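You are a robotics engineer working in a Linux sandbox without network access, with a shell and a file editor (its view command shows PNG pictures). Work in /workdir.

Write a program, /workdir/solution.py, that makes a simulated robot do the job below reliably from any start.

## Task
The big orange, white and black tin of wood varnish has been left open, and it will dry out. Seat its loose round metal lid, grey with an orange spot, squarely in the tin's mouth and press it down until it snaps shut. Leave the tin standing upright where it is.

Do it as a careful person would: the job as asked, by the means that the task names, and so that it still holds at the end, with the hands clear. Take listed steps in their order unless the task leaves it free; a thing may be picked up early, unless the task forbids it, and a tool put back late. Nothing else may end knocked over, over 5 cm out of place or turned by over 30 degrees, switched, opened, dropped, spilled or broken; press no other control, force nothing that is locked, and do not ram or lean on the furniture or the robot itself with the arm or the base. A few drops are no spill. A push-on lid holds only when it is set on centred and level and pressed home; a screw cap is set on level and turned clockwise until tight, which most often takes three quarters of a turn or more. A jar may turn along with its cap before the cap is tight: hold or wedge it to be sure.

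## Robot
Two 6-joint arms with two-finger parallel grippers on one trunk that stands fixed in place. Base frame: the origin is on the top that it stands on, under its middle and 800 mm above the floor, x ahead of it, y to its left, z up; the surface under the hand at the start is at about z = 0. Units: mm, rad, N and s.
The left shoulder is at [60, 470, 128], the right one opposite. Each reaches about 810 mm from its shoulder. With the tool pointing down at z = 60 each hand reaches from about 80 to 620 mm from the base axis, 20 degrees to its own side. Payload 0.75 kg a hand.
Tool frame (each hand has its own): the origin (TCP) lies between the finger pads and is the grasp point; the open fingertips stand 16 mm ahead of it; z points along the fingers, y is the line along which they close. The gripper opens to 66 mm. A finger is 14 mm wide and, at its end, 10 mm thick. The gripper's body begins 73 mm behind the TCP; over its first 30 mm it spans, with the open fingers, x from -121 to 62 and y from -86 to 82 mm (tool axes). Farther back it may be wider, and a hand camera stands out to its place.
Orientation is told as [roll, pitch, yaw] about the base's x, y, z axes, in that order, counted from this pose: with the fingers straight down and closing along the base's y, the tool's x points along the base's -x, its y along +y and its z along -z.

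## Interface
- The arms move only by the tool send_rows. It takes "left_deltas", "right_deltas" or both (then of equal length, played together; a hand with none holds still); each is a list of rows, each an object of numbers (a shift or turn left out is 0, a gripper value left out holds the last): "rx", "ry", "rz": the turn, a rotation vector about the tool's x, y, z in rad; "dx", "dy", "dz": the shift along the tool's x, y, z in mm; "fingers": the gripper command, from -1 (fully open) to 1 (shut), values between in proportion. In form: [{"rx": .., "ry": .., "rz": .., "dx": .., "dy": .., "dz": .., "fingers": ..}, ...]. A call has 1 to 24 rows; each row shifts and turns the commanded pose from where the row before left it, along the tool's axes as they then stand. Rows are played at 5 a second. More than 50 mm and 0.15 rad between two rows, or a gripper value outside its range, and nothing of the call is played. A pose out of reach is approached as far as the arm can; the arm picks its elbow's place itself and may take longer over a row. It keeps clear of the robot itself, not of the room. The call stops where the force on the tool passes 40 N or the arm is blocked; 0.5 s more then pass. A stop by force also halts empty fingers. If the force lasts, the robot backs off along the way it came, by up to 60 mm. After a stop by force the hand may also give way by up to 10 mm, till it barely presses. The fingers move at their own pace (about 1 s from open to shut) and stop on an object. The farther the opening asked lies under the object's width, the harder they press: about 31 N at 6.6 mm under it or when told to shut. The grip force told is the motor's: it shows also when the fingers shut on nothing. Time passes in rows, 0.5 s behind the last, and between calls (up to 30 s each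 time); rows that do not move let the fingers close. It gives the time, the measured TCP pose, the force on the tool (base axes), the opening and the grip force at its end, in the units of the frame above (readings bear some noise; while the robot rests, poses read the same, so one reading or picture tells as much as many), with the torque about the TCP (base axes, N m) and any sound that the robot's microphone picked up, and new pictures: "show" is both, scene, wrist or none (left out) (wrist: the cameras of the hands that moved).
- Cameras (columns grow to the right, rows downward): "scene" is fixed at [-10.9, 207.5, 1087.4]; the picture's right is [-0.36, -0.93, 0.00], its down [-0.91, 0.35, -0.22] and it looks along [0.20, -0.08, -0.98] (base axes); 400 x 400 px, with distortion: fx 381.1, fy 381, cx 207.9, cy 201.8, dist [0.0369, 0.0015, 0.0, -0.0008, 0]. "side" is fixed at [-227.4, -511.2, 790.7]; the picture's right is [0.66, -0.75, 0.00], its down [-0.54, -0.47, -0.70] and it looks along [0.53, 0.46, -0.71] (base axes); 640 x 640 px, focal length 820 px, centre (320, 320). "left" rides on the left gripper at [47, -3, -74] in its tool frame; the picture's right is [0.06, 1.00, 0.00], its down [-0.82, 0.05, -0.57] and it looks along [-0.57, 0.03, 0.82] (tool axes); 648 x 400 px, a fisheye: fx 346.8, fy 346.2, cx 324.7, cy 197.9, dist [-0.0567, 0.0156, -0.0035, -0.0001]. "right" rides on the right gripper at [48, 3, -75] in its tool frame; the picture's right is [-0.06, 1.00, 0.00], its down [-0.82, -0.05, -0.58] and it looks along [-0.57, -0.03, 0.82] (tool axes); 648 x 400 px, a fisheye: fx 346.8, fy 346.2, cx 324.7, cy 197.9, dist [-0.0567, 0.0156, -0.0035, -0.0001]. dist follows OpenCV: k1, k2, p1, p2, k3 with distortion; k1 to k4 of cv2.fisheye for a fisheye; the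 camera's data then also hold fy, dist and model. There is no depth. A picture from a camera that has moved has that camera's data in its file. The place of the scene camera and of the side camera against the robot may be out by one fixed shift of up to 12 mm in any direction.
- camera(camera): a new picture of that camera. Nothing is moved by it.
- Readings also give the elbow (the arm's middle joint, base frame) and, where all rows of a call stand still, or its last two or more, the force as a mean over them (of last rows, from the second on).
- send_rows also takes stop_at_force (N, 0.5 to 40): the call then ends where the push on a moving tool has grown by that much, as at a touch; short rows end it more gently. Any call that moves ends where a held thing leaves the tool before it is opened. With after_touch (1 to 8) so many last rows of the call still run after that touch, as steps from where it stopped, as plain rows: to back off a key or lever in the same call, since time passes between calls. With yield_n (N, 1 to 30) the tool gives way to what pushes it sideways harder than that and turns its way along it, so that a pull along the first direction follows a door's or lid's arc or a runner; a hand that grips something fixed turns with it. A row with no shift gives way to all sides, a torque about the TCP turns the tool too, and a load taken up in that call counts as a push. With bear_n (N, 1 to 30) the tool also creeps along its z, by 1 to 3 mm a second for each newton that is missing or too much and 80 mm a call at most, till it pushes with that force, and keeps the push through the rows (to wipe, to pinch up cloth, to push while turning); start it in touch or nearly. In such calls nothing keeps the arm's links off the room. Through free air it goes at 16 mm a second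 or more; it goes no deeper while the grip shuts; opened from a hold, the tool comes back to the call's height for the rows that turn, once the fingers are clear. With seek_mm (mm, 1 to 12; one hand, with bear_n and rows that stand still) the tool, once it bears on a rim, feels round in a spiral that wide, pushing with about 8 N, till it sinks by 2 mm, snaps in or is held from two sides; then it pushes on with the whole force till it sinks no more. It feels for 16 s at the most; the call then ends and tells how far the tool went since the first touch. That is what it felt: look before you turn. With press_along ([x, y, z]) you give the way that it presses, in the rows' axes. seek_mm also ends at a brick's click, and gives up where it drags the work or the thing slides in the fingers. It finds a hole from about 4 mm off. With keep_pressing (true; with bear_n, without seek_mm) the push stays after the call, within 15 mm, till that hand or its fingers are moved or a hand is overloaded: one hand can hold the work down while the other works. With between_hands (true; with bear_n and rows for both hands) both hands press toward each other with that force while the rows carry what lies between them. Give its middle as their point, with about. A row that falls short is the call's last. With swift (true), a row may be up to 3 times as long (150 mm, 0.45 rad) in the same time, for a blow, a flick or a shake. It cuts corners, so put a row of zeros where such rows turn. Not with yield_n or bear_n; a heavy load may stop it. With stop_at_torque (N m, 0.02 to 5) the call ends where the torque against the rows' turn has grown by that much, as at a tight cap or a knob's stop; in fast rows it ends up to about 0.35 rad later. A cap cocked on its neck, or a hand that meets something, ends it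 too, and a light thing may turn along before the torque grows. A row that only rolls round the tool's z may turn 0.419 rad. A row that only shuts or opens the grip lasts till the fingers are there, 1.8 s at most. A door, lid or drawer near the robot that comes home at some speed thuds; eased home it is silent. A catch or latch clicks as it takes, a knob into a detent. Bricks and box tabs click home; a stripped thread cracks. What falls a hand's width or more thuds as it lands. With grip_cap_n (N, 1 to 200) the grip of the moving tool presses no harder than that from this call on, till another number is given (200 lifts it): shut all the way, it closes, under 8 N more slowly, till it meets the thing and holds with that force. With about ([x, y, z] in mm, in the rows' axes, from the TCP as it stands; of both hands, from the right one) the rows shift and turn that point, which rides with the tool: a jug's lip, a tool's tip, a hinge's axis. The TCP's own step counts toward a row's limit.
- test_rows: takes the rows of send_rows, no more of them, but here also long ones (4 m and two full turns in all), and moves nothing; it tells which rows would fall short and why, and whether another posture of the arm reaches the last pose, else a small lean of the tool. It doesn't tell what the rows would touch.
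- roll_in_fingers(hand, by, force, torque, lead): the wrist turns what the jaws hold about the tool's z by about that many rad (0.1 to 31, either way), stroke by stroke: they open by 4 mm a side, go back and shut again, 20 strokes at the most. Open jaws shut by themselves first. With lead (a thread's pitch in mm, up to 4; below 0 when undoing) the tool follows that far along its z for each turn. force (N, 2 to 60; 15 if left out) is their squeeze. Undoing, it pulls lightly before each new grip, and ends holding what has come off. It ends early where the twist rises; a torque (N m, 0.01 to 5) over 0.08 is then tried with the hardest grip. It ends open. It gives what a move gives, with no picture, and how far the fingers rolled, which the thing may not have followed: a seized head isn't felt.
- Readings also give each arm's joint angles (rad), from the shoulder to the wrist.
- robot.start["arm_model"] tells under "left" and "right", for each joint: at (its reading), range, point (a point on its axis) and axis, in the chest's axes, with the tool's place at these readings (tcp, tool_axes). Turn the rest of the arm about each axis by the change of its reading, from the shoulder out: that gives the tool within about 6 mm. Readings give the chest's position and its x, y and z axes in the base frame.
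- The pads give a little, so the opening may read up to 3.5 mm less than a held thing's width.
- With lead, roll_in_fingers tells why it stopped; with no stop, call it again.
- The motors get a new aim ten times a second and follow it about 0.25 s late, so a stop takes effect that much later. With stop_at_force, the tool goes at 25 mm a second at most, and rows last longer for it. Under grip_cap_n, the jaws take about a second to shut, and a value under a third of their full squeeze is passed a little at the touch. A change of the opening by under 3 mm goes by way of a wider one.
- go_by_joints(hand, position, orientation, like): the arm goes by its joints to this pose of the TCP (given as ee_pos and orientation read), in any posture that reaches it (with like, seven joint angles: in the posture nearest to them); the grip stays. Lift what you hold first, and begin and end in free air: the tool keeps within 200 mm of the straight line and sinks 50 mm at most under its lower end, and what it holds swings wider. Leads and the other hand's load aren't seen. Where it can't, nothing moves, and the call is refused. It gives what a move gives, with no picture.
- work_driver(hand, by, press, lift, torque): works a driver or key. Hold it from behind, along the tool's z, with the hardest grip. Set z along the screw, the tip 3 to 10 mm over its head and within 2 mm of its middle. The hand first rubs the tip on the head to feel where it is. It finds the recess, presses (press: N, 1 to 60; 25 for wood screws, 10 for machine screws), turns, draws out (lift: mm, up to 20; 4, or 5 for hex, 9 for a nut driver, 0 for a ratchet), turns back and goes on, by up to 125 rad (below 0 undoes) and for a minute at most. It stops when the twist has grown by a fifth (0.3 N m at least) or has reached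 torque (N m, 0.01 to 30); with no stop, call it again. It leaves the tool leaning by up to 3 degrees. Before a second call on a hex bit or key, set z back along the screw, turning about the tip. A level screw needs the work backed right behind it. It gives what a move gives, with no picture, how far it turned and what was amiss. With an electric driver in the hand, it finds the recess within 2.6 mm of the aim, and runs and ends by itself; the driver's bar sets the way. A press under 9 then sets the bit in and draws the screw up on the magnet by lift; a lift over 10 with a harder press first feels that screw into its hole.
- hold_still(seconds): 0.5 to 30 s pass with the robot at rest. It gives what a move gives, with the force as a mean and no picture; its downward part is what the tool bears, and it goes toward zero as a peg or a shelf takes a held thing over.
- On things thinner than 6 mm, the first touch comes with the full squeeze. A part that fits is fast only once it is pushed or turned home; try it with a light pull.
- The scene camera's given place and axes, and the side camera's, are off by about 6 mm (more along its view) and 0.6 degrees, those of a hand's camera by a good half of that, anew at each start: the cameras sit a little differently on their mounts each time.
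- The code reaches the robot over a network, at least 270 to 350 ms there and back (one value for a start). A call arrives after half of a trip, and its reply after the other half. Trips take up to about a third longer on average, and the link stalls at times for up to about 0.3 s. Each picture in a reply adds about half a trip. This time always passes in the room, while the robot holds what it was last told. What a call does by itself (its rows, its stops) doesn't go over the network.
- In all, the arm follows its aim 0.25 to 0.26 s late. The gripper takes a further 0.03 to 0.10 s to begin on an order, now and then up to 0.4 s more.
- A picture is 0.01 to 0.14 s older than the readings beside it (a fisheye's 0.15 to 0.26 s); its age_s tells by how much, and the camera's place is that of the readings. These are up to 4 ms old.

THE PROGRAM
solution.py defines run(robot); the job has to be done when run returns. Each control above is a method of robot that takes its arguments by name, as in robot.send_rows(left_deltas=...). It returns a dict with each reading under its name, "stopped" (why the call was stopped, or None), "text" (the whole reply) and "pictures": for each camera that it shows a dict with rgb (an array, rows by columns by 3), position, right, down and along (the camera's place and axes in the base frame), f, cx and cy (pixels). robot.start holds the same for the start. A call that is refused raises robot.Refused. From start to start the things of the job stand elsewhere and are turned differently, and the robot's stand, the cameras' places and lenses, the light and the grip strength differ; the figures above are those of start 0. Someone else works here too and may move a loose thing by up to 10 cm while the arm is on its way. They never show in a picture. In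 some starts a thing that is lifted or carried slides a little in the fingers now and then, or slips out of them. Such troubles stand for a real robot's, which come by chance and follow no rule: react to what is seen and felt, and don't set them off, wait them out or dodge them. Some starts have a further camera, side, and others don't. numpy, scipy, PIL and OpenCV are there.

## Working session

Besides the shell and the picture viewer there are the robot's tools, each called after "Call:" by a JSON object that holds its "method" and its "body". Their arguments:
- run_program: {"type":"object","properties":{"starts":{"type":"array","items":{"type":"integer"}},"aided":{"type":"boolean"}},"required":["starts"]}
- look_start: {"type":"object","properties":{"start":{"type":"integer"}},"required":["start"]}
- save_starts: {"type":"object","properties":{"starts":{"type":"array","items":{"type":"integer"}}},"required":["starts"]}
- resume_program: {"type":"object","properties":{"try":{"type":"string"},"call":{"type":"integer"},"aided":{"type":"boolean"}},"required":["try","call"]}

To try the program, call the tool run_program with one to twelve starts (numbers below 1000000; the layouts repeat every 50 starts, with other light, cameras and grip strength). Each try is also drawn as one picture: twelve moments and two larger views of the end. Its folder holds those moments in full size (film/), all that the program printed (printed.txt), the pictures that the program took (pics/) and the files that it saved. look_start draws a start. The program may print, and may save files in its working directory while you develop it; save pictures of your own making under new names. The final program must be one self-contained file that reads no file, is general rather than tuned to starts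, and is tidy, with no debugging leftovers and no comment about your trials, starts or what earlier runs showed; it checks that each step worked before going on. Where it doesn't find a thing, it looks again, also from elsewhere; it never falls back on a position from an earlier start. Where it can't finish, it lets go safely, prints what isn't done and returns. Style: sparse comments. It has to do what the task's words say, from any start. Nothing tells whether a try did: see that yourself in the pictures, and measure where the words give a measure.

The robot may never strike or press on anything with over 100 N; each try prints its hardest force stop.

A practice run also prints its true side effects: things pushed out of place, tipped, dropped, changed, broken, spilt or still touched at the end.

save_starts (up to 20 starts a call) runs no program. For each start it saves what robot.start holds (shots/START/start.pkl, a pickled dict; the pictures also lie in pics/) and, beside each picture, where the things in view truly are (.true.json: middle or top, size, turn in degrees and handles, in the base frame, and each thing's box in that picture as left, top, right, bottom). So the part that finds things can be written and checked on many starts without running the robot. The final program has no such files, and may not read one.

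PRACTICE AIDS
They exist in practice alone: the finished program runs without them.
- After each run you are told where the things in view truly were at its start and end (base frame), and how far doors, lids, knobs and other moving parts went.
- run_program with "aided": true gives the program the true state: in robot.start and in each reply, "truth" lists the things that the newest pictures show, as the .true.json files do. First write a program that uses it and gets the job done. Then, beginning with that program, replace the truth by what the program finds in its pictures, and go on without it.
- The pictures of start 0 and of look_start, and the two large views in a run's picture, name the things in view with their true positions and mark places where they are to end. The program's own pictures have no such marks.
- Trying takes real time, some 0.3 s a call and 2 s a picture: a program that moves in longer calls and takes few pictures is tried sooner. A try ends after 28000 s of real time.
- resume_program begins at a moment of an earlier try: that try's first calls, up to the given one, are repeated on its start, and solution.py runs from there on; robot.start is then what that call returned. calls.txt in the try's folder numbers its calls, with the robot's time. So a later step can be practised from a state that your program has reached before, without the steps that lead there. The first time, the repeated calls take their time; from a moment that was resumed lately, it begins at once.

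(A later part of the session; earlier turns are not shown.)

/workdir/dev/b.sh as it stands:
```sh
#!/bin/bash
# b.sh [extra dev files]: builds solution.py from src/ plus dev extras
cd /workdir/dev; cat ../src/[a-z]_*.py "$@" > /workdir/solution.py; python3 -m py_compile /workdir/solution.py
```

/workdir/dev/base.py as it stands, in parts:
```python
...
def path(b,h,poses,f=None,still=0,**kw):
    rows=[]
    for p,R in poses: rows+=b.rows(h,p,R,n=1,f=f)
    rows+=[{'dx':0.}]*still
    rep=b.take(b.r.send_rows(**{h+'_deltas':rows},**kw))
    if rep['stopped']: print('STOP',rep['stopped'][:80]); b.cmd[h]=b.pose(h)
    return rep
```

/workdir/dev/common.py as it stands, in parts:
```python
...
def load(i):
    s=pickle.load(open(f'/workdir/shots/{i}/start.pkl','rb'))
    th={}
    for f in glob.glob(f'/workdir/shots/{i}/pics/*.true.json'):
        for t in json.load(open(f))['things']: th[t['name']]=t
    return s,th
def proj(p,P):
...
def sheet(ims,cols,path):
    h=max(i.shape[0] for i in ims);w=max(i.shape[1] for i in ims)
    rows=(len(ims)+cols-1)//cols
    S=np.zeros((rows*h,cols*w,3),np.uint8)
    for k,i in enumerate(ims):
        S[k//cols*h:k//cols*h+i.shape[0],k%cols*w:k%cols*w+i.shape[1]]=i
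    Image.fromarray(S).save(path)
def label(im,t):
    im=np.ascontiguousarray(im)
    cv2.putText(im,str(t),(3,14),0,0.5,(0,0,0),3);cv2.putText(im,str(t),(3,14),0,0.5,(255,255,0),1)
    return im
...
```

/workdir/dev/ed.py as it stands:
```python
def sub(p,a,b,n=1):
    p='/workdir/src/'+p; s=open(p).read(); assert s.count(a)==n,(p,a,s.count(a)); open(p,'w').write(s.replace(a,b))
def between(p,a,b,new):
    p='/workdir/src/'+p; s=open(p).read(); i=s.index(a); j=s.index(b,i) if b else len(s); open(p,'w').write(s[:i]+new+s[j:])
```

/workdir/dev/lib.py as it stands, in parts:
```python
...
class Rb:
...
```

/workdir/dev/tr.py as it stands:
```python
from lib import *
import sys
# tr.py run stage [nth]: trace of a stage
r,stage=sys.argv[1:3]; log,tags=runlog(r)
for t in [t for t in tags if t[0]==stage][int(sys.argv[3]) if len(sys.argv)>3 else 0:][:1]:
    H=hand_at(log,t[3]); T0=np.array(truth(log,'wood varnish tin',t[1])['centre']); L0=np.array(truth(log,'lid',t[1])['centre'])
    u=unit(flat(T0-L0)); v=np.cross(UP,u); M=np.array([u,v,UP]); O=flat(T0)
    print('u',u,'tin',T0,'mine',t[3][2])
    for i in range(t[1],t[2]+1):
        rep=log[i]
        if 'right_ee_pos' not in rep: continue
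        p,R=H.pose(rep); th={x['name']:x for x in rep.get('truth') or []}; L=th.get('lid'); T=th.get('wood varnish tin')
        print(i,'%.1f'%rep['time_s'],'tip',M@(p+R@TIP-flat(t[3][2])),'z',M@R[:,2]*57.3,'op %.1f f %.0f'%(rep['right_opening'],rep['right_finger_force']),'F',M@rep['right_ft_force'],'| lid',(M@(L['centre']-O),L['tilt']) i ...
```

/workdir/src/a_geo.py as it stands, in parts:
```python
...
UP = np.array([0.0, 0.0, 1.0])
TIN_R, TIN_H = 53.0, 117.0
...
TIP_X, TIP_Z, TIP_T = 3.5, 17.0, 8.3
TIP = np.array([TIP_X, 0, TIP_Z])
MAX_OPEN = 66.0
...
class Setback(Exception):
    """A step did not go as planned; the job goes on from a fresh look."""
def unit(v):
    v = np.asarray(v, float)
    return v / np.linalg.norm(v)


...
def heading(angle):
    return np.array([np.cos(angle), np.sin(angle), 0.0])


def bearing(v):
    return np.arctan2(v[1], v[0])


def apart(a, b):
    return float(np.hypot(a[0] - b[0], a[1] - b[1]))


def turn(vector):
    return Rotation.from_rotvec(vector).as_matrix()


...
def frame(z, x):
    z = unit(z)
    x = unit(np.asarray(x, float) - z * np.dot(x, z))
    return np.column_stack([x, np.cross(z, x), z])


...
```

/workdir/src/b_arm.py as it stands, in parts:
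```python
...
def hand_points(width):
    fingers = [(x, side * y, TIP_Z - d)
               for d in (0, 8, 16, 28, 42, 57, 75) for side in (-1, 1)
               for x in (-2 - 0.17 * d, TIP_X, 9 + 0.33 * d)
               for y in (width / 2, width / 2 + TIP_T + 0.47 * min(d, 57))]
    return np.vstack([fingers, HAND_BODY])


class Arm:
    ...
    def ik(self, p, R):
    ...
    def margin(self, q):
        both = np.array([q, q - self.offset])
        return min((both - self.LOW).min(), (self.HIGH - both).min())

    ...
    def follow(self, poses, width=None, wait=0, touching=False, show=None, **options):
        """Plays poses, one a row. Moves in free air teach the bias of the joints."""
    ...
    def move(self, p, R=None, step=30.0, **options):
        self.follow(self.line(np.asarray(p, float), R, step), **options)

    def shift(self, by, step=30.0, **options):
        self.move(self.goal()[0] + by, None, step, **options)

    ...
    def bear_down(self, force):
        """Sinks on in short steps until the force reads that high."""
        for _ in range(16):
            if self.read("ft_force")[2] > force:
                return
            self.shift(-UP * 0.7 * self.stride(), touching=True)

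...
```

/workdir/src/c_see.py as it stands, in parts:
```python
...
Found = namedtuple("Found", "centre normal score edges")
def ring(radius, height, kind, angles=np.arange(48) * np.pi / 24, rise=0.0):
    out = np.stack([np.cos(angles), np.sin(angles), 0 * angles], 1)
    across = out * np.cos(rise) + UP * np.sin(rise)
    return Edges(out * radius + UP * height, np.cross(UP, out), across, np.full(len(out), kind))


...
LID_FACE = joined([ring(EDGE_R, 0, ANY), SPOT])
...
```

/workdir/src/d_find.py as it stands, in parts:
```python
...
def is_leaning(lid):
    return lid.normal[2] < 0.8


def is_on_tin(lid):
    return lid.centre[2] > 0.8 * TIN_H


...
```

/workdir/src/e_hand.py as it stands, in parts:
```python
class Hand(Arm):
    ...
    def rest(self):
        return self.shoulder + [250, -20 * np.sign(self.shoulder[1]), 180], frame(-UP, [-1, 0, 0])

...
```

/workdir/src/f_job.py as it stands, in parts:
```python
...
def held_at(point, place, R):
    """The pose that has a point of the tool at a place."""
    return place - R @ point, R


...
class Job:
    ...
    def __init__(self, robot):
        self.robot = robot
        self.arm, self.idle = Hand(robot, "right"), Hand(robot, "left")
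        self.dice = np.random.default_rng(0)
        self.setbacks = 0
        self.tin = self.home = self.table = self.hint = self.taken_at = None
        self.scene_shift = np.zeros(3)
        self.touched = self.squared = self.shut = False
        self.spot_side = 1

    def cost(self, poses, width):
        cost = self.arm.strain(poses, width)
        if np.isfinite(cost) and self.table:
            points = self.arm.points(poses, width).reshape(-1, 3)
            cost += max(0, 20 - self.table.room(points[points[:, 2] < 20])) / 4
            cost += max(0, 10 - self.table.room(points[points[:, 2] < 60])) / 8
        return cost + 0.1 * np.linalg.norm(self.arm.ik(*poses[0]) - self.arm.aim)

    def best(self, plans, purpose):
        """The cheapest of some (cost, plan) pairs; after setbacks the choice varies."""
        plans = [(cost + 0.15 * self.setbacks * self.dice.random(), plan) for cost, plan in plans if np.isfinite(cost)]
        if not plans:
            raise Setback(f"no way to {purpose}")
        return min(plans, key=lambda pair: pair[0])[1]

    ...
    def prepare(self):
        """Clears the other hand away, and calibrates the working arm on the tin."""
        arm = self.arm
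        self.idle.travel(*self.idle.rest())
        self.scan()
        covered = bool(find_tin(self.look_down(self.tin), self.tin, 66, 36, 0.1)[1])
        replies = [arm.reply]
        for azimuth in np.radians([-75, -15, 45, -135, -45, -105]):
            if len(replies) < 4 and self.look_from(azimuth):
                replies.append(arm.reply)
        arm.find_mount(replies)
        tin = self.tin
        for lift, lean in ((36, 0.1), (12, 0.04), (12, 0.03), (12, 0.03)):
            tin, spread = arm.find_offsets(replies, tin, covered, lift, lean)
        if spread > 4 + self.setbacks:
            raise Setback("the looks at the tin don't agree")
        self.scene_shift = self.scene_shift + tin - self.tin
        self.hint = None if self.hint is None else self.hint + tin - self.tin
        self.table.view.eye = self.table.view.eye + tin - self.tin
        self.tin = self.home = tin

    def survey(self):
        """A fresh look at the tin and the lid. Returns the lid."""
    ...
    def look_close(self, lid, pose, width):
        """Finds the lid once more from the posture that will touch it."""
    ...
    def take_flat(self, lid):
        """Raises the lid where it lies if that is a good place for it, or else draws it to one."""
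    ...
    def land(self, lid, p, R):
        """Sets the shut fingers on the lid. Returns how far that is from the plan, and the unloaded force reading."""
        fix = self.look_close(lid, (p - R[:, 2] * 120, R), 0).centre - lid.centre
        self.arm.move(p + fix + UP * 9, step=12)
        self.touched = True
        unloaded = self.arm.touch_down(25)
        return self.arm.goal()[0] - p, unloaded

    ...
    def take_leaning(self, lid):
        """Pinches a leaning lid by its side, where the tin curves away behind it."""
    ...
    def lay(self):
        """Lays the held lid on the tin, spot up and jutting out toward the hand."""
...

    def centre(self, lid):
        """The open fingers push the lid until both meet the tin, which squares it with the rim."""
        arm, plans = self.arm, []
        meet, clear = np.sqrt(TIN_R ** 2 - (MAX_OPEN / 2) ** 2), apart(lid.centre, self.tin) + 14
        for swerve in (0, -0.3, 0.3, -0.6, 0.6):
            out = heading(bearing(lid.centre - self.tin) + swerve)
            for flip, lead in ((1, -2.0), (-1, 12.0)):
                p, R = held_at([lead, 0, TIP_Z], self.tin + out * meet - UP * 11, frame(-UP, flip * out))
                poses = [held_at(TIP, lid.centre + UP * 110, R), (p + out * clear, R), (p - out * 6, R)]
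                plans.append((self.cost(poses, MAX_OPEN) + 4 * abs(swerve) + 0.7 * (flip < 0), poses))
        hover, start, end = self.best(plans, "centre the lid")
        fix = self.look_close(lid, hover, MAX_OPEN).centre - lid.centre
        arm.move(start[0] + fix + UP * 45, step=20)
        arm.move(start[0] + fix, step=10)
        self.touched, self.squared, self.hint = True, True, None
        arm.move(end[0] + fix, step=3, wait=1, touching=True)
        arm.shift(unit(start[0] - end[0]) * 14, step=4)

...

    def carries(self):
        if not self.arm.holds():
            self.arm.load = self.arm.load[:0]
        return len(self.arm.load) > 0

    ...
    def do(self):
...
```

```bash
cd /workdir/dev; cat lib.py; python3 tr.py 022_start31 put_back | cut -c1-200 | head -40; cat ../runs/022_start5/stages.txt; cat ../runs/022_start35/stages.txt; cat ../runs/022_start12/stages.txt | head -30
```

```text
from common import *
import time
for f in sorted(glob.glob('../src/[a-z]_*.py')): exec(open(f).read())
np.set_printoptions(precision=1, suppress=True, linewidth=200)
STARTS=(1,4,6,13,16,19,24,25,44,49)
class Rb:
    def __init__(s,start): s.start=start
def draw(im,v,e,f,col,k=1):
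    P=f.centre+e.at@facing(f.normal).T
    for u,ok in zip(v.project(P),v.shows(P)):
        if ok: cv2.circle(im,tuple(int(round((a+.5)*k-.5)) for a in u),1,col,-1)
def lidnormal(t,tin):
    if t['tilt']<5 or t['tilt']>175: return UP
    u=unit(flat(np.array(t['centre'])-tin)); a=np.radians(t['tilt']); return u*np.sin(a)+UP*np.cos(a)
def replay(r):
    log,tags=runlog(r); return log,tags
def hand_at(log,st):
    H=Hand(Rb(log[0]),'right'); H.offset,H.mount=st[0],st[1]; return H
def pics(log,a=0,b=None):
    return [i for i in range(a,(b or len(log)-1)+1) if 'right' in (log[i].get('pictures') or {})]
u [nan nan nan] tin [  75. -176.   59.] mine [  70.9 -178.2  117. ]
65 163.7 tip [  nan   nan 238.3] z [  nan   nan -57.3] op 0.1 f 24 F [ nan  nan -6.5] | lid (array([ nan,  nan, 119.]), 0) tin (array([nan, nan, 59.]), 0)
66 166.7 tip [ nan  nan 128.] z [  nan   nan -57.3] op 0.1 f 24 F [nan nan 5.6] | lid (array([ nan,  nan, 119.]), 0) tin (array([nan, nan, 59.]), 0)
67 167.8 tip [  nan   nan 126.3] z [  nan   nan -57.3] op 0.1 f 25 F [nan nan  7.] | lid (array([ nan,  nan, 119.]), 0) tin (array([nan, nan, 59.]), 0)
68 168.9 tip [  nan   nan 123.9] z [  nan   nan -57.3] op 0.1 f 25 F [nan nan 7.9] | lid (array([ nan,  nan, 119.]), 0) tin (array([nan, nan, 59.]), 0)
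69 169.9 tip [  nan   nan 122.5] z [  nan   nan -57.3] op 0.1 f 25 F [nan nan 7.3] | lid (array([ nan,  nan, 119.]), 0) tin (array([nan, nan, 59.]), 0)
70 171.0 tip [  nan   nan 122.2] z [  nan   nan -57.3] op 0.1 f 25 F [ nan  nan 18.3] | lid (array([ nan,  nan, 119.]), 0) tin (array([nan, nan, 59.]), 0)
71 172.0 tip [  nan   nan 122.2] z [  nan   nan -57.3] op 0.1 f 24 F [ nan  nan 20.1] | lid (array([ nan,  nan, 119.]), 0) tin (array([nan, nan, 59.]), 0)
72 173.0 tip [  nan   nan 122.1] z [  nan   nan -57.3] op 0.1 f 24 F [ nan  nan 23.5] | lid (array([ nan,  nan, 119.]), 0) tin (array([nan, nan, 59.]), 0)
73 175.7 tip [  nan   nan 122.5] z [  nan   nan -57.3] op 0.1 f 25 F [nan nan 4.6] | lid (array([ nan,  nan, 119.]), 0) tin (array([nan, nan, 59.]), 0)
74 177.0 tip [  nan   nan 122.5] z [  nan   nan -57.3] op 0.1 f 24 F [nan nan  7.] | lid (array([ nan,  nan, 119.]), 0) tin (array([nan, nan, 59.]), 0)
75 178.2 tip [  nan   nan 122.5] z [  nan   nan -57.3] op 0.1 f 24 F [nan nan  2.] | lid (array([ nan,  nan, 119.]), 0) tin (array([nan, nan, 59.]), 0)
76 180.3 tip [  nan   nan 154.6] z [  nan   nan -57.3] op 0.1 f 24 F [ nan  nan -9.3] | lid (array([ nan,  nan, 119.]), 0) tin (array([nan, nan, 59.]), 0)
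prepare 8 off [ 0.  -0.5  0.1 -0.2  1.4  2.4]
survey 16 F [ 32.4 -60.6  48.9] t71 home [-0.7  0.4] | [ 33. -63.  49.] t70
look_close 18 fix [ 2.9 -3.  -0. ] 0.70
take_leaning 23 open 2.9
lay 43 
survey 46 F [ 15.2 -19.3 120. ] t0 home [2.  0.3] | [ 16. -20. 119.] t0
centre 46 
survey 47 F [ 15.2 -18.9 120. ] t0 home [ 1.7 -0.7] | [ 16. -20. 119.] t0
centre 47 
survey 48 F [ 15.2 -18.9 120. ] t0 home [ 1.4 -0.4] | [ 16. -20. 119.] t0
centre 48 
survey 49 F [ 15.1 -18.9 120. ] t0 home [ 2.  -0.5] | [ 16. -20. 119.] t0
centre 49 
prepare 8 off [-0.  -0.3 -0.1  0.7 -1.   2.1]
survey 9 F [  70.7 -115.5    3. ] t0 home [ 0.4 -4.4] | [  69. -116.    2.] t0
look_close 10 fix [-3.1  3.9 -1. ] 0.86
drag 17 
survey 19 F [ 61.3 -94.8   3. ] t0 home [ 0.3 -4.1] | [ 60. -96.   2.] t0
look_close 20 fix [-1.4  3.7 -1.8] 0.84
raise_flat 34 open 2.6
lay 43 
survey 45 F [  8.7 -28.8 120. ] t0 home [-9.9 13.8] | [  9. -29. 119.] t0
centre 45 
survey 46 F [  8.8 -29.  120. ] t0 home [-10.4  14.2] | [  9. -29. 119.] t0
centre 46 
survey 47 F [  8.8 -29.  120. ] t0 home [-10.6  14.5] | [  9. -29. 119.] t0
centre 47 
survey 48 F [  8.6 -28.9 120. ] t0 home [-10.2  14.1] | [  9. -29. 119.] t0
centre 48 
prepare 7 off [ 0.  -0.4 -0.7  2.9  1.2  1.3]
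survey 8 F [137.4 -31.4   3. ] t0 home [-1.3 -0. ] | [138. -33.   2.] t0
look_close 9 fix [ 2.2  1.5 -0.4] 0.95
drag 17 
survey 20 F [111.7 -24.7   3. ] t1 home [-0.9  0.6] | [113. -26.   2.] t0
look_close 22 fix [ 3.3  3.2 -1.1] 0.87
raise_flat 35 open 2.3
lay 44 
survey 47 F [ 18.2 -21.4 120. ] t0 home [-18.9   2.4] | [ 18. -22. 119.] t0
look_close 52 fix [ 0.5 -0.7  0.3] 0.92
centre 56 
survey 58 F [ -0.4  -2.6 120. ] t0 home [-19.3   1.3] | [  0.  -3. 119.] t0
look_close 61 fix [ 2.5  0.5 -0.3] 0.92
HEARD 64 snap
centre 65 
survey 67 F [ -0.4  -0.2 120. ] t0 home [-16.1   7.4] | [  0.   0. 119.] t0
look_close 68 fix [ 0.2 -0.2 -0.1] 0.92
press 80 
survey 82 F [ -0.4  -0.3 120. ] t0 home [-16.6   7.7] | [  0.  -1. 119.] t0
look_close 86 fix [ 0.2  1.  -0.2] 0.92
put_back 97 
survey 99 F [ -0.5  -0.2 120. ] t0 home [-16.4   8.6] | [  0.   0. 119.] t0
look_close 100 fix [ 0.3  0.1 -0. ] 0.92
put_back 111 
survey 113 F [ -0.3  -0.4 120. ] t0 home [-16.2   8.8] | [  0.   0. 119.] t0
put_back 113 
survey 114 F [ -0.4  -0.2 120. ] t0 home [-16.4   8.5] | [  0.   0. 119.] t0
look_close 115 fix [0.2 0.4 0.7] 0.92
put_back 126 
survey 128 F [ -0.3  -0.2 120. ] t0 home [-16.5   8.5] | [  0.   0. 119.] t0<string>:29: RuntimeWarning: invalid value encountered in divide
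```

```bash
cd /workdir/dev; cat common.py; cat > p3.py <<'E'
from lib import *
s,th=load(0); J=Job(Rb(s)); A=J.arm
print(A.upper,A.fore,A.hand,A.shoulder)
for i in range(50):
    s,th=load(i); t=np.array(th['wood varnish tin']['centre']); l=np.array(th['lid']['centre'])
    print(i,t[:2],(l-t)[:2],th['lid']['tilt'],'r=%.0f post=%.0f'%(apart(t,A.shoulder),np.hypot(*t[:2])))
for r in (450,500,520,540,560,580,600):
    print(r,end=': ')
    for z in (106,160,230):
        p=A.shoulder*[1,1,0]+[0,r,z+17]; R=frame(-UP,[0,-1,0]); q=A.ik(p,R); print(z,np.round(q[[1,2,4]],2).tolist(),'m%.2f'%A.margin(q),end='  ')
    print()
E
python3 p3.py
```

```text
import pickle,json,glob,os,numpy as np,cv2
from PIL import Image
def load(i):
    s=pickle.load(open(f'/workdir/shots/{i}/start.pkl','rb'))
    th={}
    for f in glob.glob(f'/workdir/shots/{i}/pics/*.true.json'):
        for t in json.load(open(f))['things']: th[t['name']]=t
    return s,th
def proj(p,P):
    P=np.atleast_2d(np.array(P,float))-np.array(p['position'])
    x,y,z=P@np.array(p['right']),P@np.array(p['down']),P@np.array(p['along'])
    m=p.get('model');d=p.get('dist')
    if m=='fisheye':
        r=np.hypot(x,y)+1e-9;t=np.arctan2(r,z)
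        td=t*(1+d[0]*t**2+d[1]*t**4+d[2]*t**6+d[3]*t**8)
        u,v=x/r*td,y/r*td
    else:
        u,v=x/z,y/z
        if d is not None:
            r2=u*u+v*v;k=1+d[0]*r2+d[1]*r2**2+d[4]*r2**3
            u,v=u*k+2*d[2]*u*v+d[3]*(r2+2*u*u),v*k+d[2]*(r2+2*v*v)+2*d[3]*u*v
    return np.stack([p['f']*u+p['cx'],p.get('fy',p['f'])*v+p['cy']],1)
def sheet(ims,cols,path):
    h=max(i.shape[0] for i in ims);w=max(i.shape[1] for i in ims)
    rows=(len(ims)+cols-1)//cols
    S=np.zeros((rows*h,cols*w,3),np.uint8)
    for k,i in enumerate(ims):
        S[k//cols*h:k//cols*h+i.shape[0],k%cols*w:k%cols*w+i.shape[1]]=i
    Image.fromarray(S).save(path)
def label(im,t):
    im=np.ascontiguousarray(im)
    cv2.putText(im,str(t),(3,14),0,0.5,(0,0,0),3);cv2.putText(im,str(t),(3,14),0,0.5,(255,255,0),1)
    return im
def crop(p,P,mm,size):
    uv=proj(p,P)[0];d=np.linalg.norm(np.array(P)-p['position']);r=mm*p['f']/d
    s=size/(2*r)
    M=np.array([[s,0,size/2-uv[0]*s],[0,s,size/2-uv[1]*s]])
    return cv2.warpAffine(p['rgb'],M,(size,size),flags=cv2.INTER_CUBIC)
def ortho(p,c,half,res,n=None):
    g=np.arange(-half,half,res)+res/2
    X,Y=np.meshgrid(g,g)
    P=np.array(c,float)+np.stack([X.ravel(),-Y.ravel(),0*X.ravel()],1)
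    uv=proj(p,P).astype(np.float32).reshape(len(g),len(g),2)
    return cv2.remap(p['rgb'],uv[...,0],uv[...,1],cv2.INTER_CUBIC)
def runlog(r):
    log,tags=pickle.load(open(f'/workdir/runs/{r}/log.pkl','rb')); return log,tags
def truth(log,name,upto=None):
    for rep in log[:upto][::-1]:
        for t in rep.get('truth') or []:
            if t['name']==name: return t
305.9125692089163 300.0502291283911 199.80372869393605 [  60.  -470.1  128.1]Traceback (most recent call last):
  File "/workdir/dev/p3.py", line 5, in <module>
    s,th=load(i); t=np.array(th['wood varnish tin']['centre']); l=np.array(th['lid']['centre'])
                                                                           ~~^^^^^^^
KeyError: 'lid'
```

```bash
cd /workdir/dev; sed -i "s/    s,th=load(i); t=/    s,th=load(i); th.setdefault('lid',dict(centre=[0,0,0],tilt=-1)); t=/" p3.py; python3 p3.py
```

```text
305.9125692089163 300.0502291283911 199.80372869393605 [  60.  -470.1  128.1]
0 [  68. -165.] [-68. 165.] -1 r=305 post=178
1 [ 204. -254.] [-3. 74.] 67 r=260 post=326
2 [ 117. -138.] [-117.  138.] -1 r=337 post=181
3 [  96. -159.] [-96. 159.] -1 r=313 post=186
4 [ 143. -152.] [124.  98.] 180 r=329 post=209
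5 [181.  38.] [ 33. -63.] 70 r=522 post=185
6 [158. -78.] [ 42. -27.] 0 r=404 post=176
7 [ 118. -207.] [ 82. -98.] 0 r=269 post=238
8 [179. -58.] [ 21. -47.] 0 r=429 post=188
9 [166. -93.] [-166.   93.] -1 r=392 post=190
10 [133. -34.] [  67. -121.] 0 r=442 post=137
11 [ 162. -110.] [  78. -113.] 180 r=374 post=196
12 [  62. -122.] [-62. 122.] -1 r=348 post=137
13 [ 131. -101.] [-131.  101.] -1 r=376 post=165
14 [ 158. -190.] [-158.  190.] -1 r=297 post=247
15 [ 162. -164.] [-162.  164.] -1 r=323 post=231
16 [ 145. -128.] [115. -83.] 180 r=353 post=193
17 [ 128. -110.] [-128.  110.] -1 r=366 post=169
18 [  91. -203.] [109.  -2.] 0 r=269 post=222
19 [  60. -211.] [-60. 211.] -1 r=259 post=219
20 [ 141. -183.] [-141.  183.] -1 r=298 post=231
21 [  86. -235.] [114. -70.] 0 r=237 post=250
22 [ 178. -172.] [22. 17.] 0 r=321 post=248
23 [133. -91.] [-133.   91.] -1 r=386 post=161
24 [ 197. -225.] [-197.  225.] -1 r=281 post=299
25 [ 115. -180.] [61. 13.] 82 r=295 post=214
26 [  79. -235.] [121. -70.] 0 r=236 post=248
27 [169. -52.] [-169.   52.] -1 r=432 post=177
28 [ 103. -172.] [103. -35.] 0 r=301 post=200
29 [200. -12.] [  7. -74.] 66 r=479 post=200
30 [141.  43.] [  59. -148.] 0 r=519 post=147
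31 [ 103. -178.] [158.  22.] 180 r=295 post=206
32 [161.  21.] [  39. -126.] 0 r=501 post=162
33 [164.  40.] [  36. -145.] 0 r=521 post=169
34 [199. -87.] [   8. -147.] 180 r=408 post=217
35 [131.  61.] [  69. -116.] 0 r=536 post=145
36 [162.  76.] [  38. -131.] 0 r=556 post=179
37 [143. -37.] [145. -33.] 180 r=441 post=148
38 [  88. -202.] [ 112. -103.] 0 r=270 post=220
39 [  74. -250.] [126. -55.] 0 r=221 post=261
40 [ 153. -159.] [-153.  159.] -1 r=325 post=221
41 [  94. -178.] [-94. 178.] -1 r=294 post=201
42 [  79. -235.] [121. -70.] 0 r=236 post=248
43 [153. -29.] [ 49. -37.] 83 r=451 post=156
44 [ 198. -147.] [ 2. -8.] 0 r=351 post=247
45 [117. -78.] [-117.   78.] -1 r=396 post=141
46 [  84. -215.] [116. -90.] 0 r=256 post=231
47 [ 105. -170.] [  95. -135.] 0 r=303 post=200
48 [177. -30.] [  -5. -155.] 180 r=455 post=180
49 [159. -73.] [-159.   73.] -1 r=409 post=175
450: 106 [0.54, -0.31, 1.34] m0.81  160 [0.51, -0.46, 1.51] m0.65  230 [0.53, -0.72, 1.76] m0.40  
500: 106 [0.72, -0.6, 1.45] m0.60  160 [0.71, -0.77, 1.63] m0.43  230 [0.8, -1.16, 1.93] m0.04  
520: 106 [0.8, -0.75, 1.51] m0.45  160 [0.81, -0.94, 1.7] m0.26  230 [1.02, -1.56, 2.11] m-0.36  
540: 106 [0.9, -0.92, 1.59] m0.28  160 [0.95, -1.18, 1.81] m0.02  230 [1.03, -1.56, 2.1] m-0.36  
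560: 106 [1.03, -1.15, 1.7] m0.05  160 [1.15, -1.56, 1.98] m-0.36  230 [1.05, -1.56, 2.08] m-0.36  
580: 106 [1.24, -1.56, 1.89] m-0.36  160 [1.16, -1.56, 1.97] m-0.36  230 [1.06, -1.56, 2.07] m-0.36  
600: 106 [1.25, -1.56, 1.88] m-0.36  160 [1.17, -1.56, 1.96] m-0.36  230 [1.08, -1.56, 2.05] m-0.36  
```

```bash
cd /workdir/dev; cat ed.py
cat > /tmp/e1.py <<'E'
from ed import *
f='../src/f_job.py'
sub(f,'''        self.scene_shift = np.zeros(3)
''','''        self.scene_shift, self.astray = np.zeros(3), np.zeros(3)
''')
sub(f,'''        self.setbacks = 0
''','''        self.setbacks = self.nudges = 0
''')
sub(f,'''        for azimuth in np.radians([-75, -15, 45, -135, -45, -105]):
''','''        for azimuth in np.radians([75, 15, -45, 135, 45, 105]) * np.sign(arm.shoulder[1]):
''')
sub(f,'''        self.tin = self.home = tin

''','''        self.tin, self.home = tin, tin - self.astray

    def change_hands(self, reach):
        """Hands the work over if the tin is beyond a reach, and nearer to the other arm."""
        if apart(self.tin, self.arm.shoulder) < max(reach, apart(self.tin, self.idle.shoulder) + 10):
            return False
        self.arm, self.idle = self.idle, self.arm
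        self.astray, self.home = self.tin - self.home, None
        return True

''')
between(f,'    def centre(self, lid):','    def carries(self):','''    def push(self, lid, plans, width, purpose):
        """Pushes at the height of the rim, along the best of some (penalty, start, end) plans."""
        arm = self.arm
        (p, R), (end, _) = self.best([(penalty + self.cost([(a[0] + UP * 45, a[1]), a, b], width), (a, b))
                                      for penalty, a, b in plans], purpose)
        fix = self.look_close(lid, held_at(TIP, lid.centre + UP * 110, R), width).centre - lid.centre
        arm.move(p + fix + UP * 45, R, step=20)
        arm.move(p + fix, step=10)
        self.touched, self.hint = True, None
        arm.move(end + fix, step=3, wait=1, touching=True)
        arm.shift(unit(p - end) * 14, step=4)

    def centre(self, lid):
        """The open fingers push the lid until both meet the tin, which squares it with the rim."""
        meet, clear = np.sqrt(TIN_R ** 2 - (MAX_OPEN / 2) ** 2), apart(lid.centre, self.tin) + 14
        plans = []
        for swerve in (0, -0.3, 0.3, -0.6, 0.6):
            out = heading(bearing(lid.centre - self.tin) + swerve)
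            for flip, lead in ((1, -2.0), (-1, 12.0)):
                p, R = held_at([lead, 0, TIP_Z], self.tin + out * meet - UP * 11, frame(-UP, flip * out))
                plans.append((4 * abs(swerve) + 0.7 * (flip < 0), (p + out * clear, R), (p - out * 6, R)))
        self.push(lid, plans, MAX_OPEN, "centre the lid")
        self.squared = True

    def press(self, lid):
        poses = [held_at(TIP, lid.centre, frame(-UP, heading(roll))) for roll in np.arange(12) * np.pi / 6]
        unloaded = self.land(lid, *self.best([(self.cost([pose], 0), pose) for pose in poses], "press on the lid"))[1]
        self.arm.bear_down(unloaded + 18)
        self.arm.follow([], wait=3)
        self.arm.shift(UP * 35, step=6)
        self.shut = self.squared = "snap" in self.arm.heard
        if not self.shut:
            raise Setback("the lid didn't snap")

    def put_back(self, lid):
        """The shut fingers slide the tin back to where it stood."""
        way, plans = self.home - self.tin, []
        for swerve, roll in itertools.product((0, -0.35, 0.35, -0.7, 0.7), np.arange(4) * np.pi / 2):
            ahead = heading(bearing(way) + swerve)
            R = frame(-UP, turn(UP * roll) @ ahead)
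            fingers = (hand_points(0) - TIP) @ R.T
            lead = (fingers[fingers[:, 2] < 17] @ ahead).max()
            p, R = held_at(TIP, self.tin - ahead * (TIN_R + lead) - UP * 14, R)
            plans.append((5 * abs(swerve), (p - ahead * 12, R), (p + ahead * (way @ ahead + 2), R)))
        self.nudges += 1
        self.push(lid, plans, 0, "slide the tin back")

    def step(self):
        """Does the next thing that the job needs. Returns True when nothing is left to do."""
        if self.home is None:
            self.prepare()
        if self.carries():
            self.lay()
            return False
        lid = self.survey()
        offset = apart(lid.centre, self.tin)
        if self.change_hands(480 if is_on_tin(lid) else 600):
            return False
        if not is_on_tin(lid):
            self.take_leaning(lid) if is_leaning(lid) else self.take_flat(lid)
        elif not self.shut and offset > (2.5 if self.squared else 1.5):
            self.centre(lid)
        elif not self.shut:
            self.press(lid)
        elif apart(self.tin, self.home) > 6 and self.nudges < 3:
            self.put_back(lid)
        else:
            return True
        return False

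''')
E
cp /tmp/e1.py e1_.py; python3 e1_.py; rm e1_.py; grep -n "def carries" ../src/f_job.py; ./b.sh spy.py
```

```text
def sub(p,a,b,n=1):
    p='/workdir/src/'+p; s=open(p).read(); assert s.count(a)==n,(p,a,s.count(a)); open(p,'w').write(s.replace(a,b))
def between(p,a,b,new):
    p='/workdir/src/'+p; s=open(p).read(); i=s.index(a); j=s.index(b,i) if b else len(s); open(p,'w').write(s[:i]+new+s[j:])
454:    def carries(self):
```

```bash
cd /workdir/dev; cat > p4.py <<'E'
from lib import *
class Stop(Exception): pass
def stop(*a,**k): raise Stop
s,th=load(0)
def test(J,f):
    out=[]
    ob=Job.best
    def best(plans,purpose):
        plans=list(plans); r=ob(J,plans,purpose); out.append(min(p[0] for p in plans)); return r
    J.best=best
    try: f()
    except Stop: return out[0]
    except Setback: return np.inf
for t in [(62,-122),(43,-120),(60,-211),(45,-215),(74,-250),(55,-240),(204,-254),(117,-78),(133,-34),(120,-17),(143,-37),(120,-32),(200,-12),(181,38),(131,61),(120,78),(155,98),(300,0),(141,43),(130,64)]:
    J=Job(Rb(s)); J.tin=np.array([*t,117.]); J.home=J.tin; J.change_hands(480); J.arm.travel=stop
    J.arm.aim=J.arm.ik(*J.arm.rest())
    c=[];b=[]
    for az in np.radians(np.arange(-180,180,30)):
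        lid=Found(J.tin+heading(az)*28+UP*3,UP,1,LID_FACE); c.append(test(J,lambda:J.centre(lid)))
        lid=Found(J.tin+UP*3,UP,1,LID_FACE); J.home=J.tin-heading(az)*20; b.append(test(J,lambda:J.put_back(lid)))
    print(t,J.arm.side[0],'press %.1f'%test(J,lambda:J.press(lid)),'\n  centre',np.array(c),'\n  back  ',np.array(b))
E
python3 p4.py
```

```text
(62, -122) r press 0.3 
  centre [2.7 1.4 0.2 1.2 1.  0.9 0.6 1.4 2.9 inf inf inf] 
  back   [3.2 1.4 0.2 0.2 0.2 0.1 0.1 0.3 1.2 4.3 inf 4.5]
(43, -120) r press 1.0 
  centre [3.9 1.6 0.5 2.4 1.1 0.9 1.3 3.4 inf inf inf inf] 
  back   [4.  1.5 0.3 0.2 0.2 0.2 0.7 0.8 2.8 4.9 inf 4.2]
(60, -211) r press 0.2 
  centre [0.3 0.2 1.  0.9 1.  0.2 0.2 0.3 1.1 2.8 1.3 0.5] 
  back   [0.2 0.2 0.4 0.3 0.4 0.1 0.1 0.2 0.2 1.4 1.  0.3]
(45, -215) r press 0.2 
  centre [0.3 0.2 1.2 1.1 1.  0.3 0.2 0.3 1.2 2.8 1.4 0.3] 
  back   [0.2 0.2 0.6 0.4 0.4 0.1 0.1 0.2 0.2 1.5 1.3 0.2]
(74, -250) r press 0.2 
  centre [0.3 1.5 3.6 inf 3.1 0.9 0.2 0.3 0.8 1.7 1.  0.3] 
  back   [0.2 0.3 2.5 4.3 2.1 0.1 0.1 0.2 0.1 0.2 0.2 0.2]
(55, -240) r press 0.2 
  centre [0.3 0.8 2.9 inf 3.  1.  0.2 0.3 0.9 2.1 1.3 0.3] 
  back   [0.2 0.2 1.6 1.4 1.5 0.1 0.1 0.2 0.2 0.4 0.3 0.2]
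(204, -254) r press 0.1 
  centre [0.2 0.8 0.9 1.  0.2 0.2 0.3 0.8 0.8 0.8 0.3 0.2] 
  back   [0.1 0.2 0.2 0.4 0.1 0.1 0.1 0.1 0.1 0.1 0.1 0.1]
(117, -78) r press 0.2 
  centre [inf 2.5 1.2 0.1 1.  0.9 0.9 0.5 1.9 3.3 inf inf] 
  back   [3.9 1.2 0.2 0.1 0.1 0.1 0.1 0.2 0.2 1.1 4.1 inf]
(133, -34) r press 0.3 
  centre [inf 3.8 1.5 1.  0.4 0.9 0.9 0.6 1.7 3.6 6.  inf] 
  back   [4.9 2.6 0.5 0.2 0.1 0.1 0.2 0.2 0.6 1.  3.  5. ]
(120, -17) r press 0.9 
  centre [inf inf 6.3 2.3 0.5 0.9 0.9 1.4 2.7 4.9 inf inf] 
  back   [inf 4.5 1.3 0.2 0.3 0.2 0.2 0.2 1.4 2.3 4.2 6. ]
(143, -37) r press 0.2 
  centre [inf 3.4 1.1 0.6 0.2 0.9 0.9 0.3 1.7 3.1 4.  inf] 
  back   [4.5 1.6 0.2 0.2 0.1 0.1 0.1 0.2 0.6 0.7 1.5 4.6]
(120, -32) r press 0.8 
  centre [inf inf 3.7 1.5 0.8 0.9 0.9 0.9 2.1 4.7 inf inf] 
  back   [inf 3.  1.  0.2 0.3 0.1 0.2 0.2 0.6 1.6 3.5 inf]
(200, -12) r press 0.2 
  centre [1.3 1.4 0.1 0.1 0.2 0.2 0.4 2.3 4.4 4.4 2.  1.2] 
  back   [0.7 0.4 0.1 0.1 0.1 0.1 0.2 1.4 3.5 3.4 1.2 0.6]
(181, 38) l press 0.1 
  centre [3.9 1.4 1.6 2.  2.1 0.5 0.3 0.2 0.2 0.1 0.1 1.6] 
  back   [1.2 1.  0.2 0.9 0.9 0.2 0.2 0.1 0.1 0.1 0.1 0.4]
(131, 61) l press 0.2 
  centre [inf inf 4.6 2.3 1.6 0.3 0.9 0.9 0.7 0.3 1.  2.5] 
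  back   [4.1 inf 2.8 0.5 0.2 0.2 0.1 0.1 0.1 0.2 0.2 1.3]
(120, 78) l press 0.2 
  centre [3.9 inf inf 3.2 1.8 0.4 0.9 0.9 1.  0.1 1.1 2.4] 
  back   [3.8 inf 3.3 1.  0.2 0.2 0.1 0.1 0.1 0.1 0.2 1. ]
(155, 98) l press 0.1 
  centre [2.4 2.7 3.4 1.3 0.9 0.3 0.2 0.2 0.2 0.1 0.1 0.3] 
  back   [1.4 1.4 1.3 0.2 0.1 0.1 0.1 0.1 0.1 0.1 0.1 0.3]
(300, 0) r press 0.5 
  centre [0.2 0.2 0.1 0.1 0.2 1.3 3.3 inf inf inf 3.8 1.7] 
  back   [0.2 0.2 0.1 0.1 0.1 1.1 3.6 inf inf inf 4.4 1.5]
(141, 43) l press 0.2 
  centre [inf inf 5.2 2.8 1.6 0.3 0.9 0.9 0.2 0.6 1.  2.7] 
  back   [4.4 4.5 2.4 0.4 0.3 0.2 0.1 0.1 0.1 0.2 0.2 1.5]
(130, 64) l press 0.2 
  centre [inf inf 4.5 3.  1.6 0.3 0.9 0.9 0.7 0.3 1.  2.4] 
  back   [4.  inf 2.8 0.6 0.2 0.2 0.1 0.1 0.1 0.2 0.2 1.2]
```

```bash
cd /workdir/dev; rm -f v.png; cat > /tmp/v.py <<'E'
import sys; sys.path.insert(0,'/workdir/dev')
from lib import *
ims=[]
for i in (0,37,10,12,45,35):
    s,th=load(i)
    if 'side' in s['pictures']:
        p=s['pictures']['side']; im=p['rgb'].copy()
        for r,z in ((55,0),(55,110),(30,110),(30,200)):
            for u in proj(p,ring(r,z,0).at): cv2.circle(im,(int(u[0]),int(u[1])),0,(0,255,0),-1)
        c=proj(p,[60,-30,60])[0].astype(int); x0,y0=max(0,c[0]-130),max(0,c[1]-130)
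        ims.append(label(cv2.resize(im[y0:y0+260,x0:x0+260],None,fx=2.4,fy=2.4,interpolation=cv2.INTER_CUBIC),i))
print(len(ims)); sheet(ims[:2],2,'v.png')
E
python3 /tmp/v.py
```

```text
6
```

View /workdir/dev/v.png

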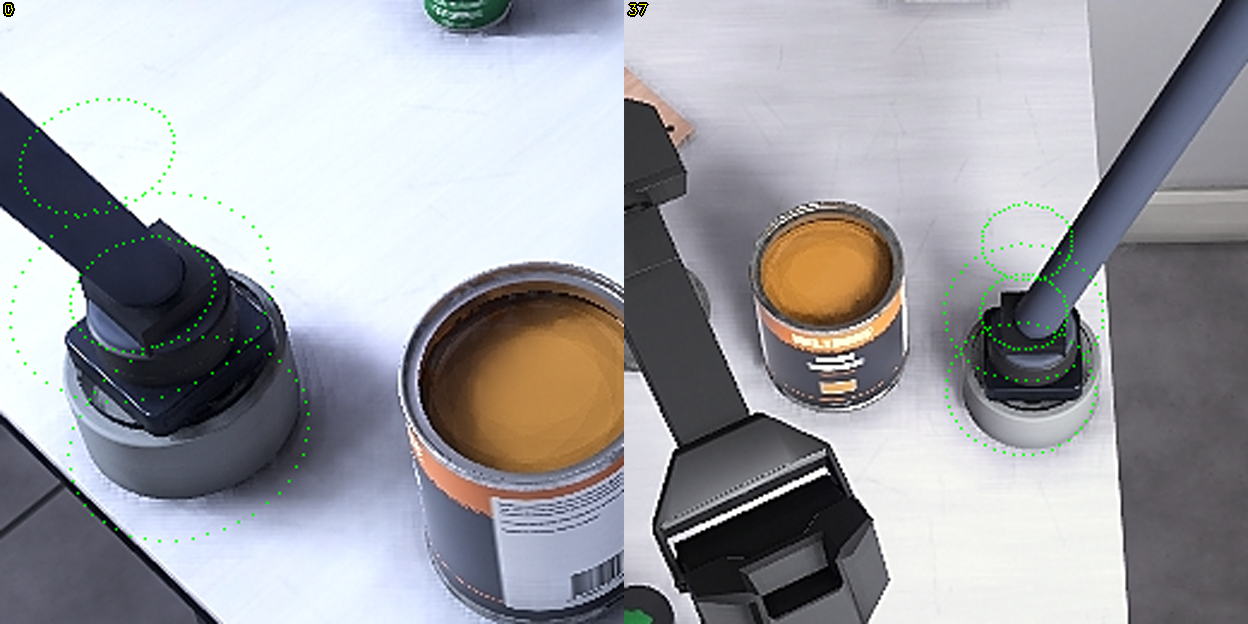

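```bash
cd /workdir/dev; rm -f v.png; cat > /tmp/v.py <<'E'
import sys; sys.path.insert(0,'/workdir/dev')
from lib import *
ims=[]
for i in (0,37,10,12,45,35):
    s,th=load(i)
    p=s['pictures']['side']; im=p['rgb'].copy(); print(i,p['position'],s['chest position'],s['pictures']['scene']['position'])
    for k,col in ((0,(0,255,0)),(-.3,(255,0,0)),(-.6,(255,255,0))):
        for u in proj(p,[[k*(z-100),0,z] for z in range(100,500,20)]): cv2.circle(im,(int(u[0]),int(u[1])),1,col,-1)
    ims.append(label(cv2.resize(im,None,fx=.7,fy=.7,interpolation=cv2.INTER_AREA),i))
sheet(ims,3,'v.png')
E
python3 /tmp/v.py
```

```text
0 [-227.4 -511.2  790.7] [-0.0, -0.1, 128.1] [ -10.9  207.5 1087.4]
37 [  53.7  747.9 1371.7] [0.1, 0.0, 128.1] [-17.7 -30.  884.2]
10 [672.1 210.  927.8] [-0.0, -0.2, 128.1] [ -54.  -100.3 1062.5]
12 [ 215.8 -493.7  968.7] [-0.1, -0.1, 128.2] [-130.2   75.2 1095.4]
45 [ 776.9 -253.5  878.5] [0.1, -0.0, 128.0] [  43.9  140.7 1151.8]
35 [ -37.  -428.6  694.9] [-0.0, -0.0, 128.1] [ -8.5 157.9 885.9]
```

View /workdir/dev/v.png

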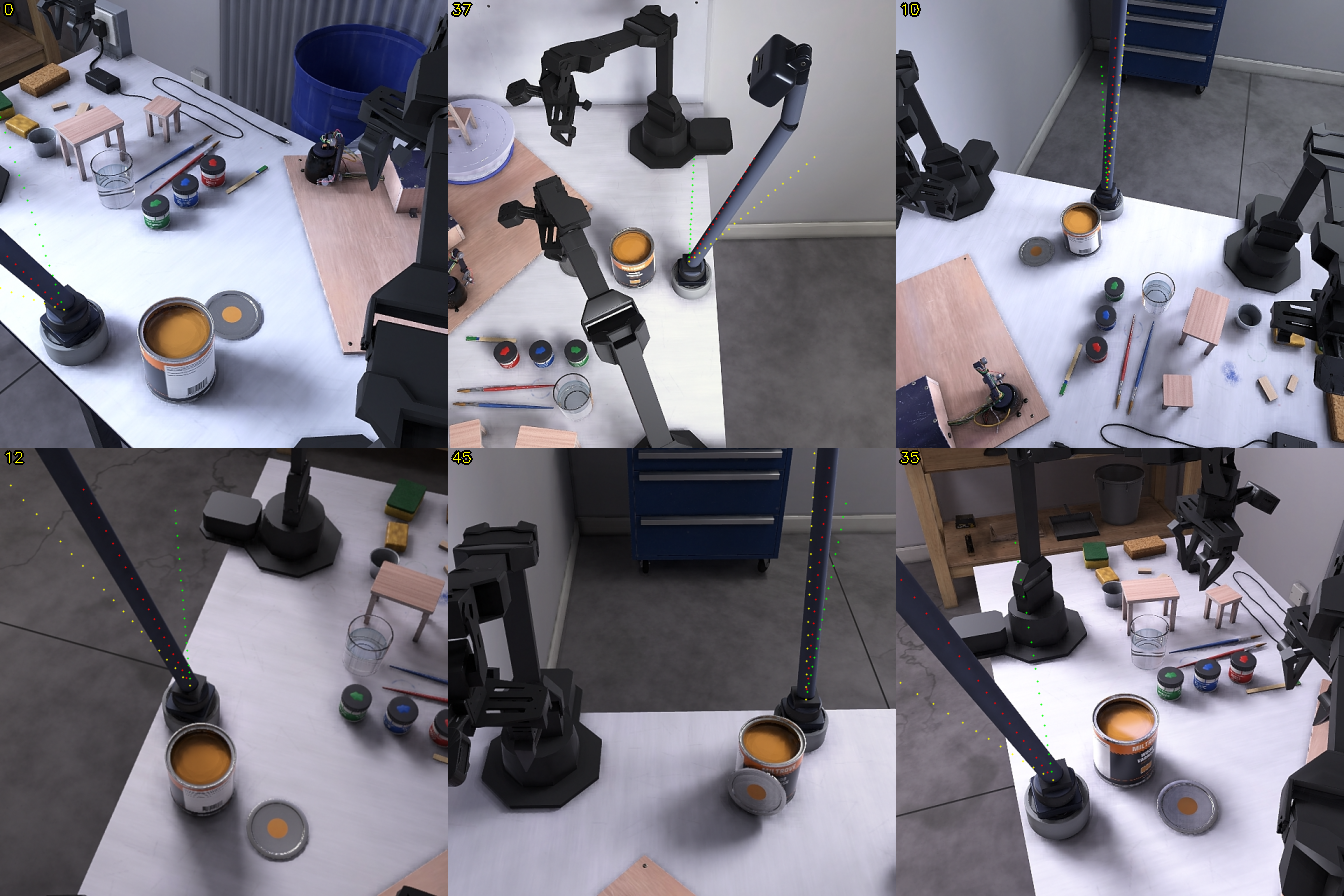

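```bash
cd /workdir/dev; python3 - <<'E'
from lib import *
for i in (36,35,30):
    s,th=load(i); print(i)
    for n,t in th.items():
        c=t.get('centre') or t.get('top')
        if c and c[0]<480 and abs(c[1])<420: print('  ',n,c,t.get('size'))
E
```

```text
36
   wood varnish tin [162.0, 76.0, 59.0] [106.0, 106.0, 117.0]
   lid of the blue paint [350.0, 195.0, 45.0] [52.0, 51.0, 12.0]
   lid of the green paint [270.0, 195.0, 45.0] [52.0, 51.0, 12.0]
   pot of blue paint [350.0, 195.0, 24.0] [48.0, 48.0, 47.0]
   pot of green paint [270.0, 195.0, 24.0] [48.0, 48.0, 47.0]
   lid of the red paint [430.0, 195.0, 45.0] [52.0, 51.0, 12.0]
   pot of red paint [430.0, 195.0, 24.0] [48.0, 48.0, 47.0]
   rinsing glass [265.0, 305.0, 46.0] [80.0, 78.0, 92.0]
   lid [200.0, -55.0, 2.0] [105.0, 105.0, 4.0]
   red art brush [425.0, 265.0, 5.0] [225.0, 9.0, 10.0]
35
   wood varnish tin [131.0, 61.0, 59.0] [106.0, 106.0, 117.0]
   lid of the green paint [270.0, 195.0, 45.0] [52.0, 51.0, 12.0]
   lid of the blue paint [350.0, 195.0, 45.0] [52.0, 51.0, 12.0]
   pot of green paint [270.0, 195.0, 24.0] [48.0, 48.0, 47.0]
   pot of blue paint [350.0, 195.0, 24.0] [48.0, 48.0, 47.0]
   lid of the red paint [430.0, 195.0, 45.0] [52.0, 51.0, 12.0]
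   lid [200.0, -55.0, 2.0] [105.0, 105.0, 4.0]
   rinsing glass [265.0, 305.0, 46.0] [80.0, 78.0, 92.0]
   pot of red paint [430.0, 195.0, 24.0] [48.0, 48.0, 47.0]
   red art brush [425.0, 265.0, 5.0] [225.0, 9.0, 10.0]
30
   wood varnish tin [141.0, 43.0, 59.0] [106.0, 106.0, 117.0]
   lid of the blue paint [350.0, 145.0, 45.0] [52.0, 51.0, 12.0]
   lid of the green paint [270.0, 145.0, 45.0] [52.0, 51.0, 12.0]
   lid of the red paint [430.0, 145.0, 45.0] [52.0, 51.0, 12.0]
   pot of blue paint [350.0, 145.0, 24.0] [48.0, 48.0, 47.0]
   pot of green paint [270.0, 145.0, 24.0] [48.0, 48.0, 47.0]
   pot of red paint [430.0, 145.0, 24.0] [48.0, 48.0, 47.0]
   rinsing glass [265.0, 255.0, 46.0] [80.0, 78.0, 92.0]
   lid [200.0, -105.0, 2.0] [105.0, 105.0, 4.0]
   red art brush [425.0, 215.0, 5.0] [225.0, 9.0, 10.0]
   model table [310.0, 375.0, 51.0] [118.0, 82.0, 101.0]
   blue art brush [430.0, 255.0, 5.0] [225.0, 9.0, 10.0]
```

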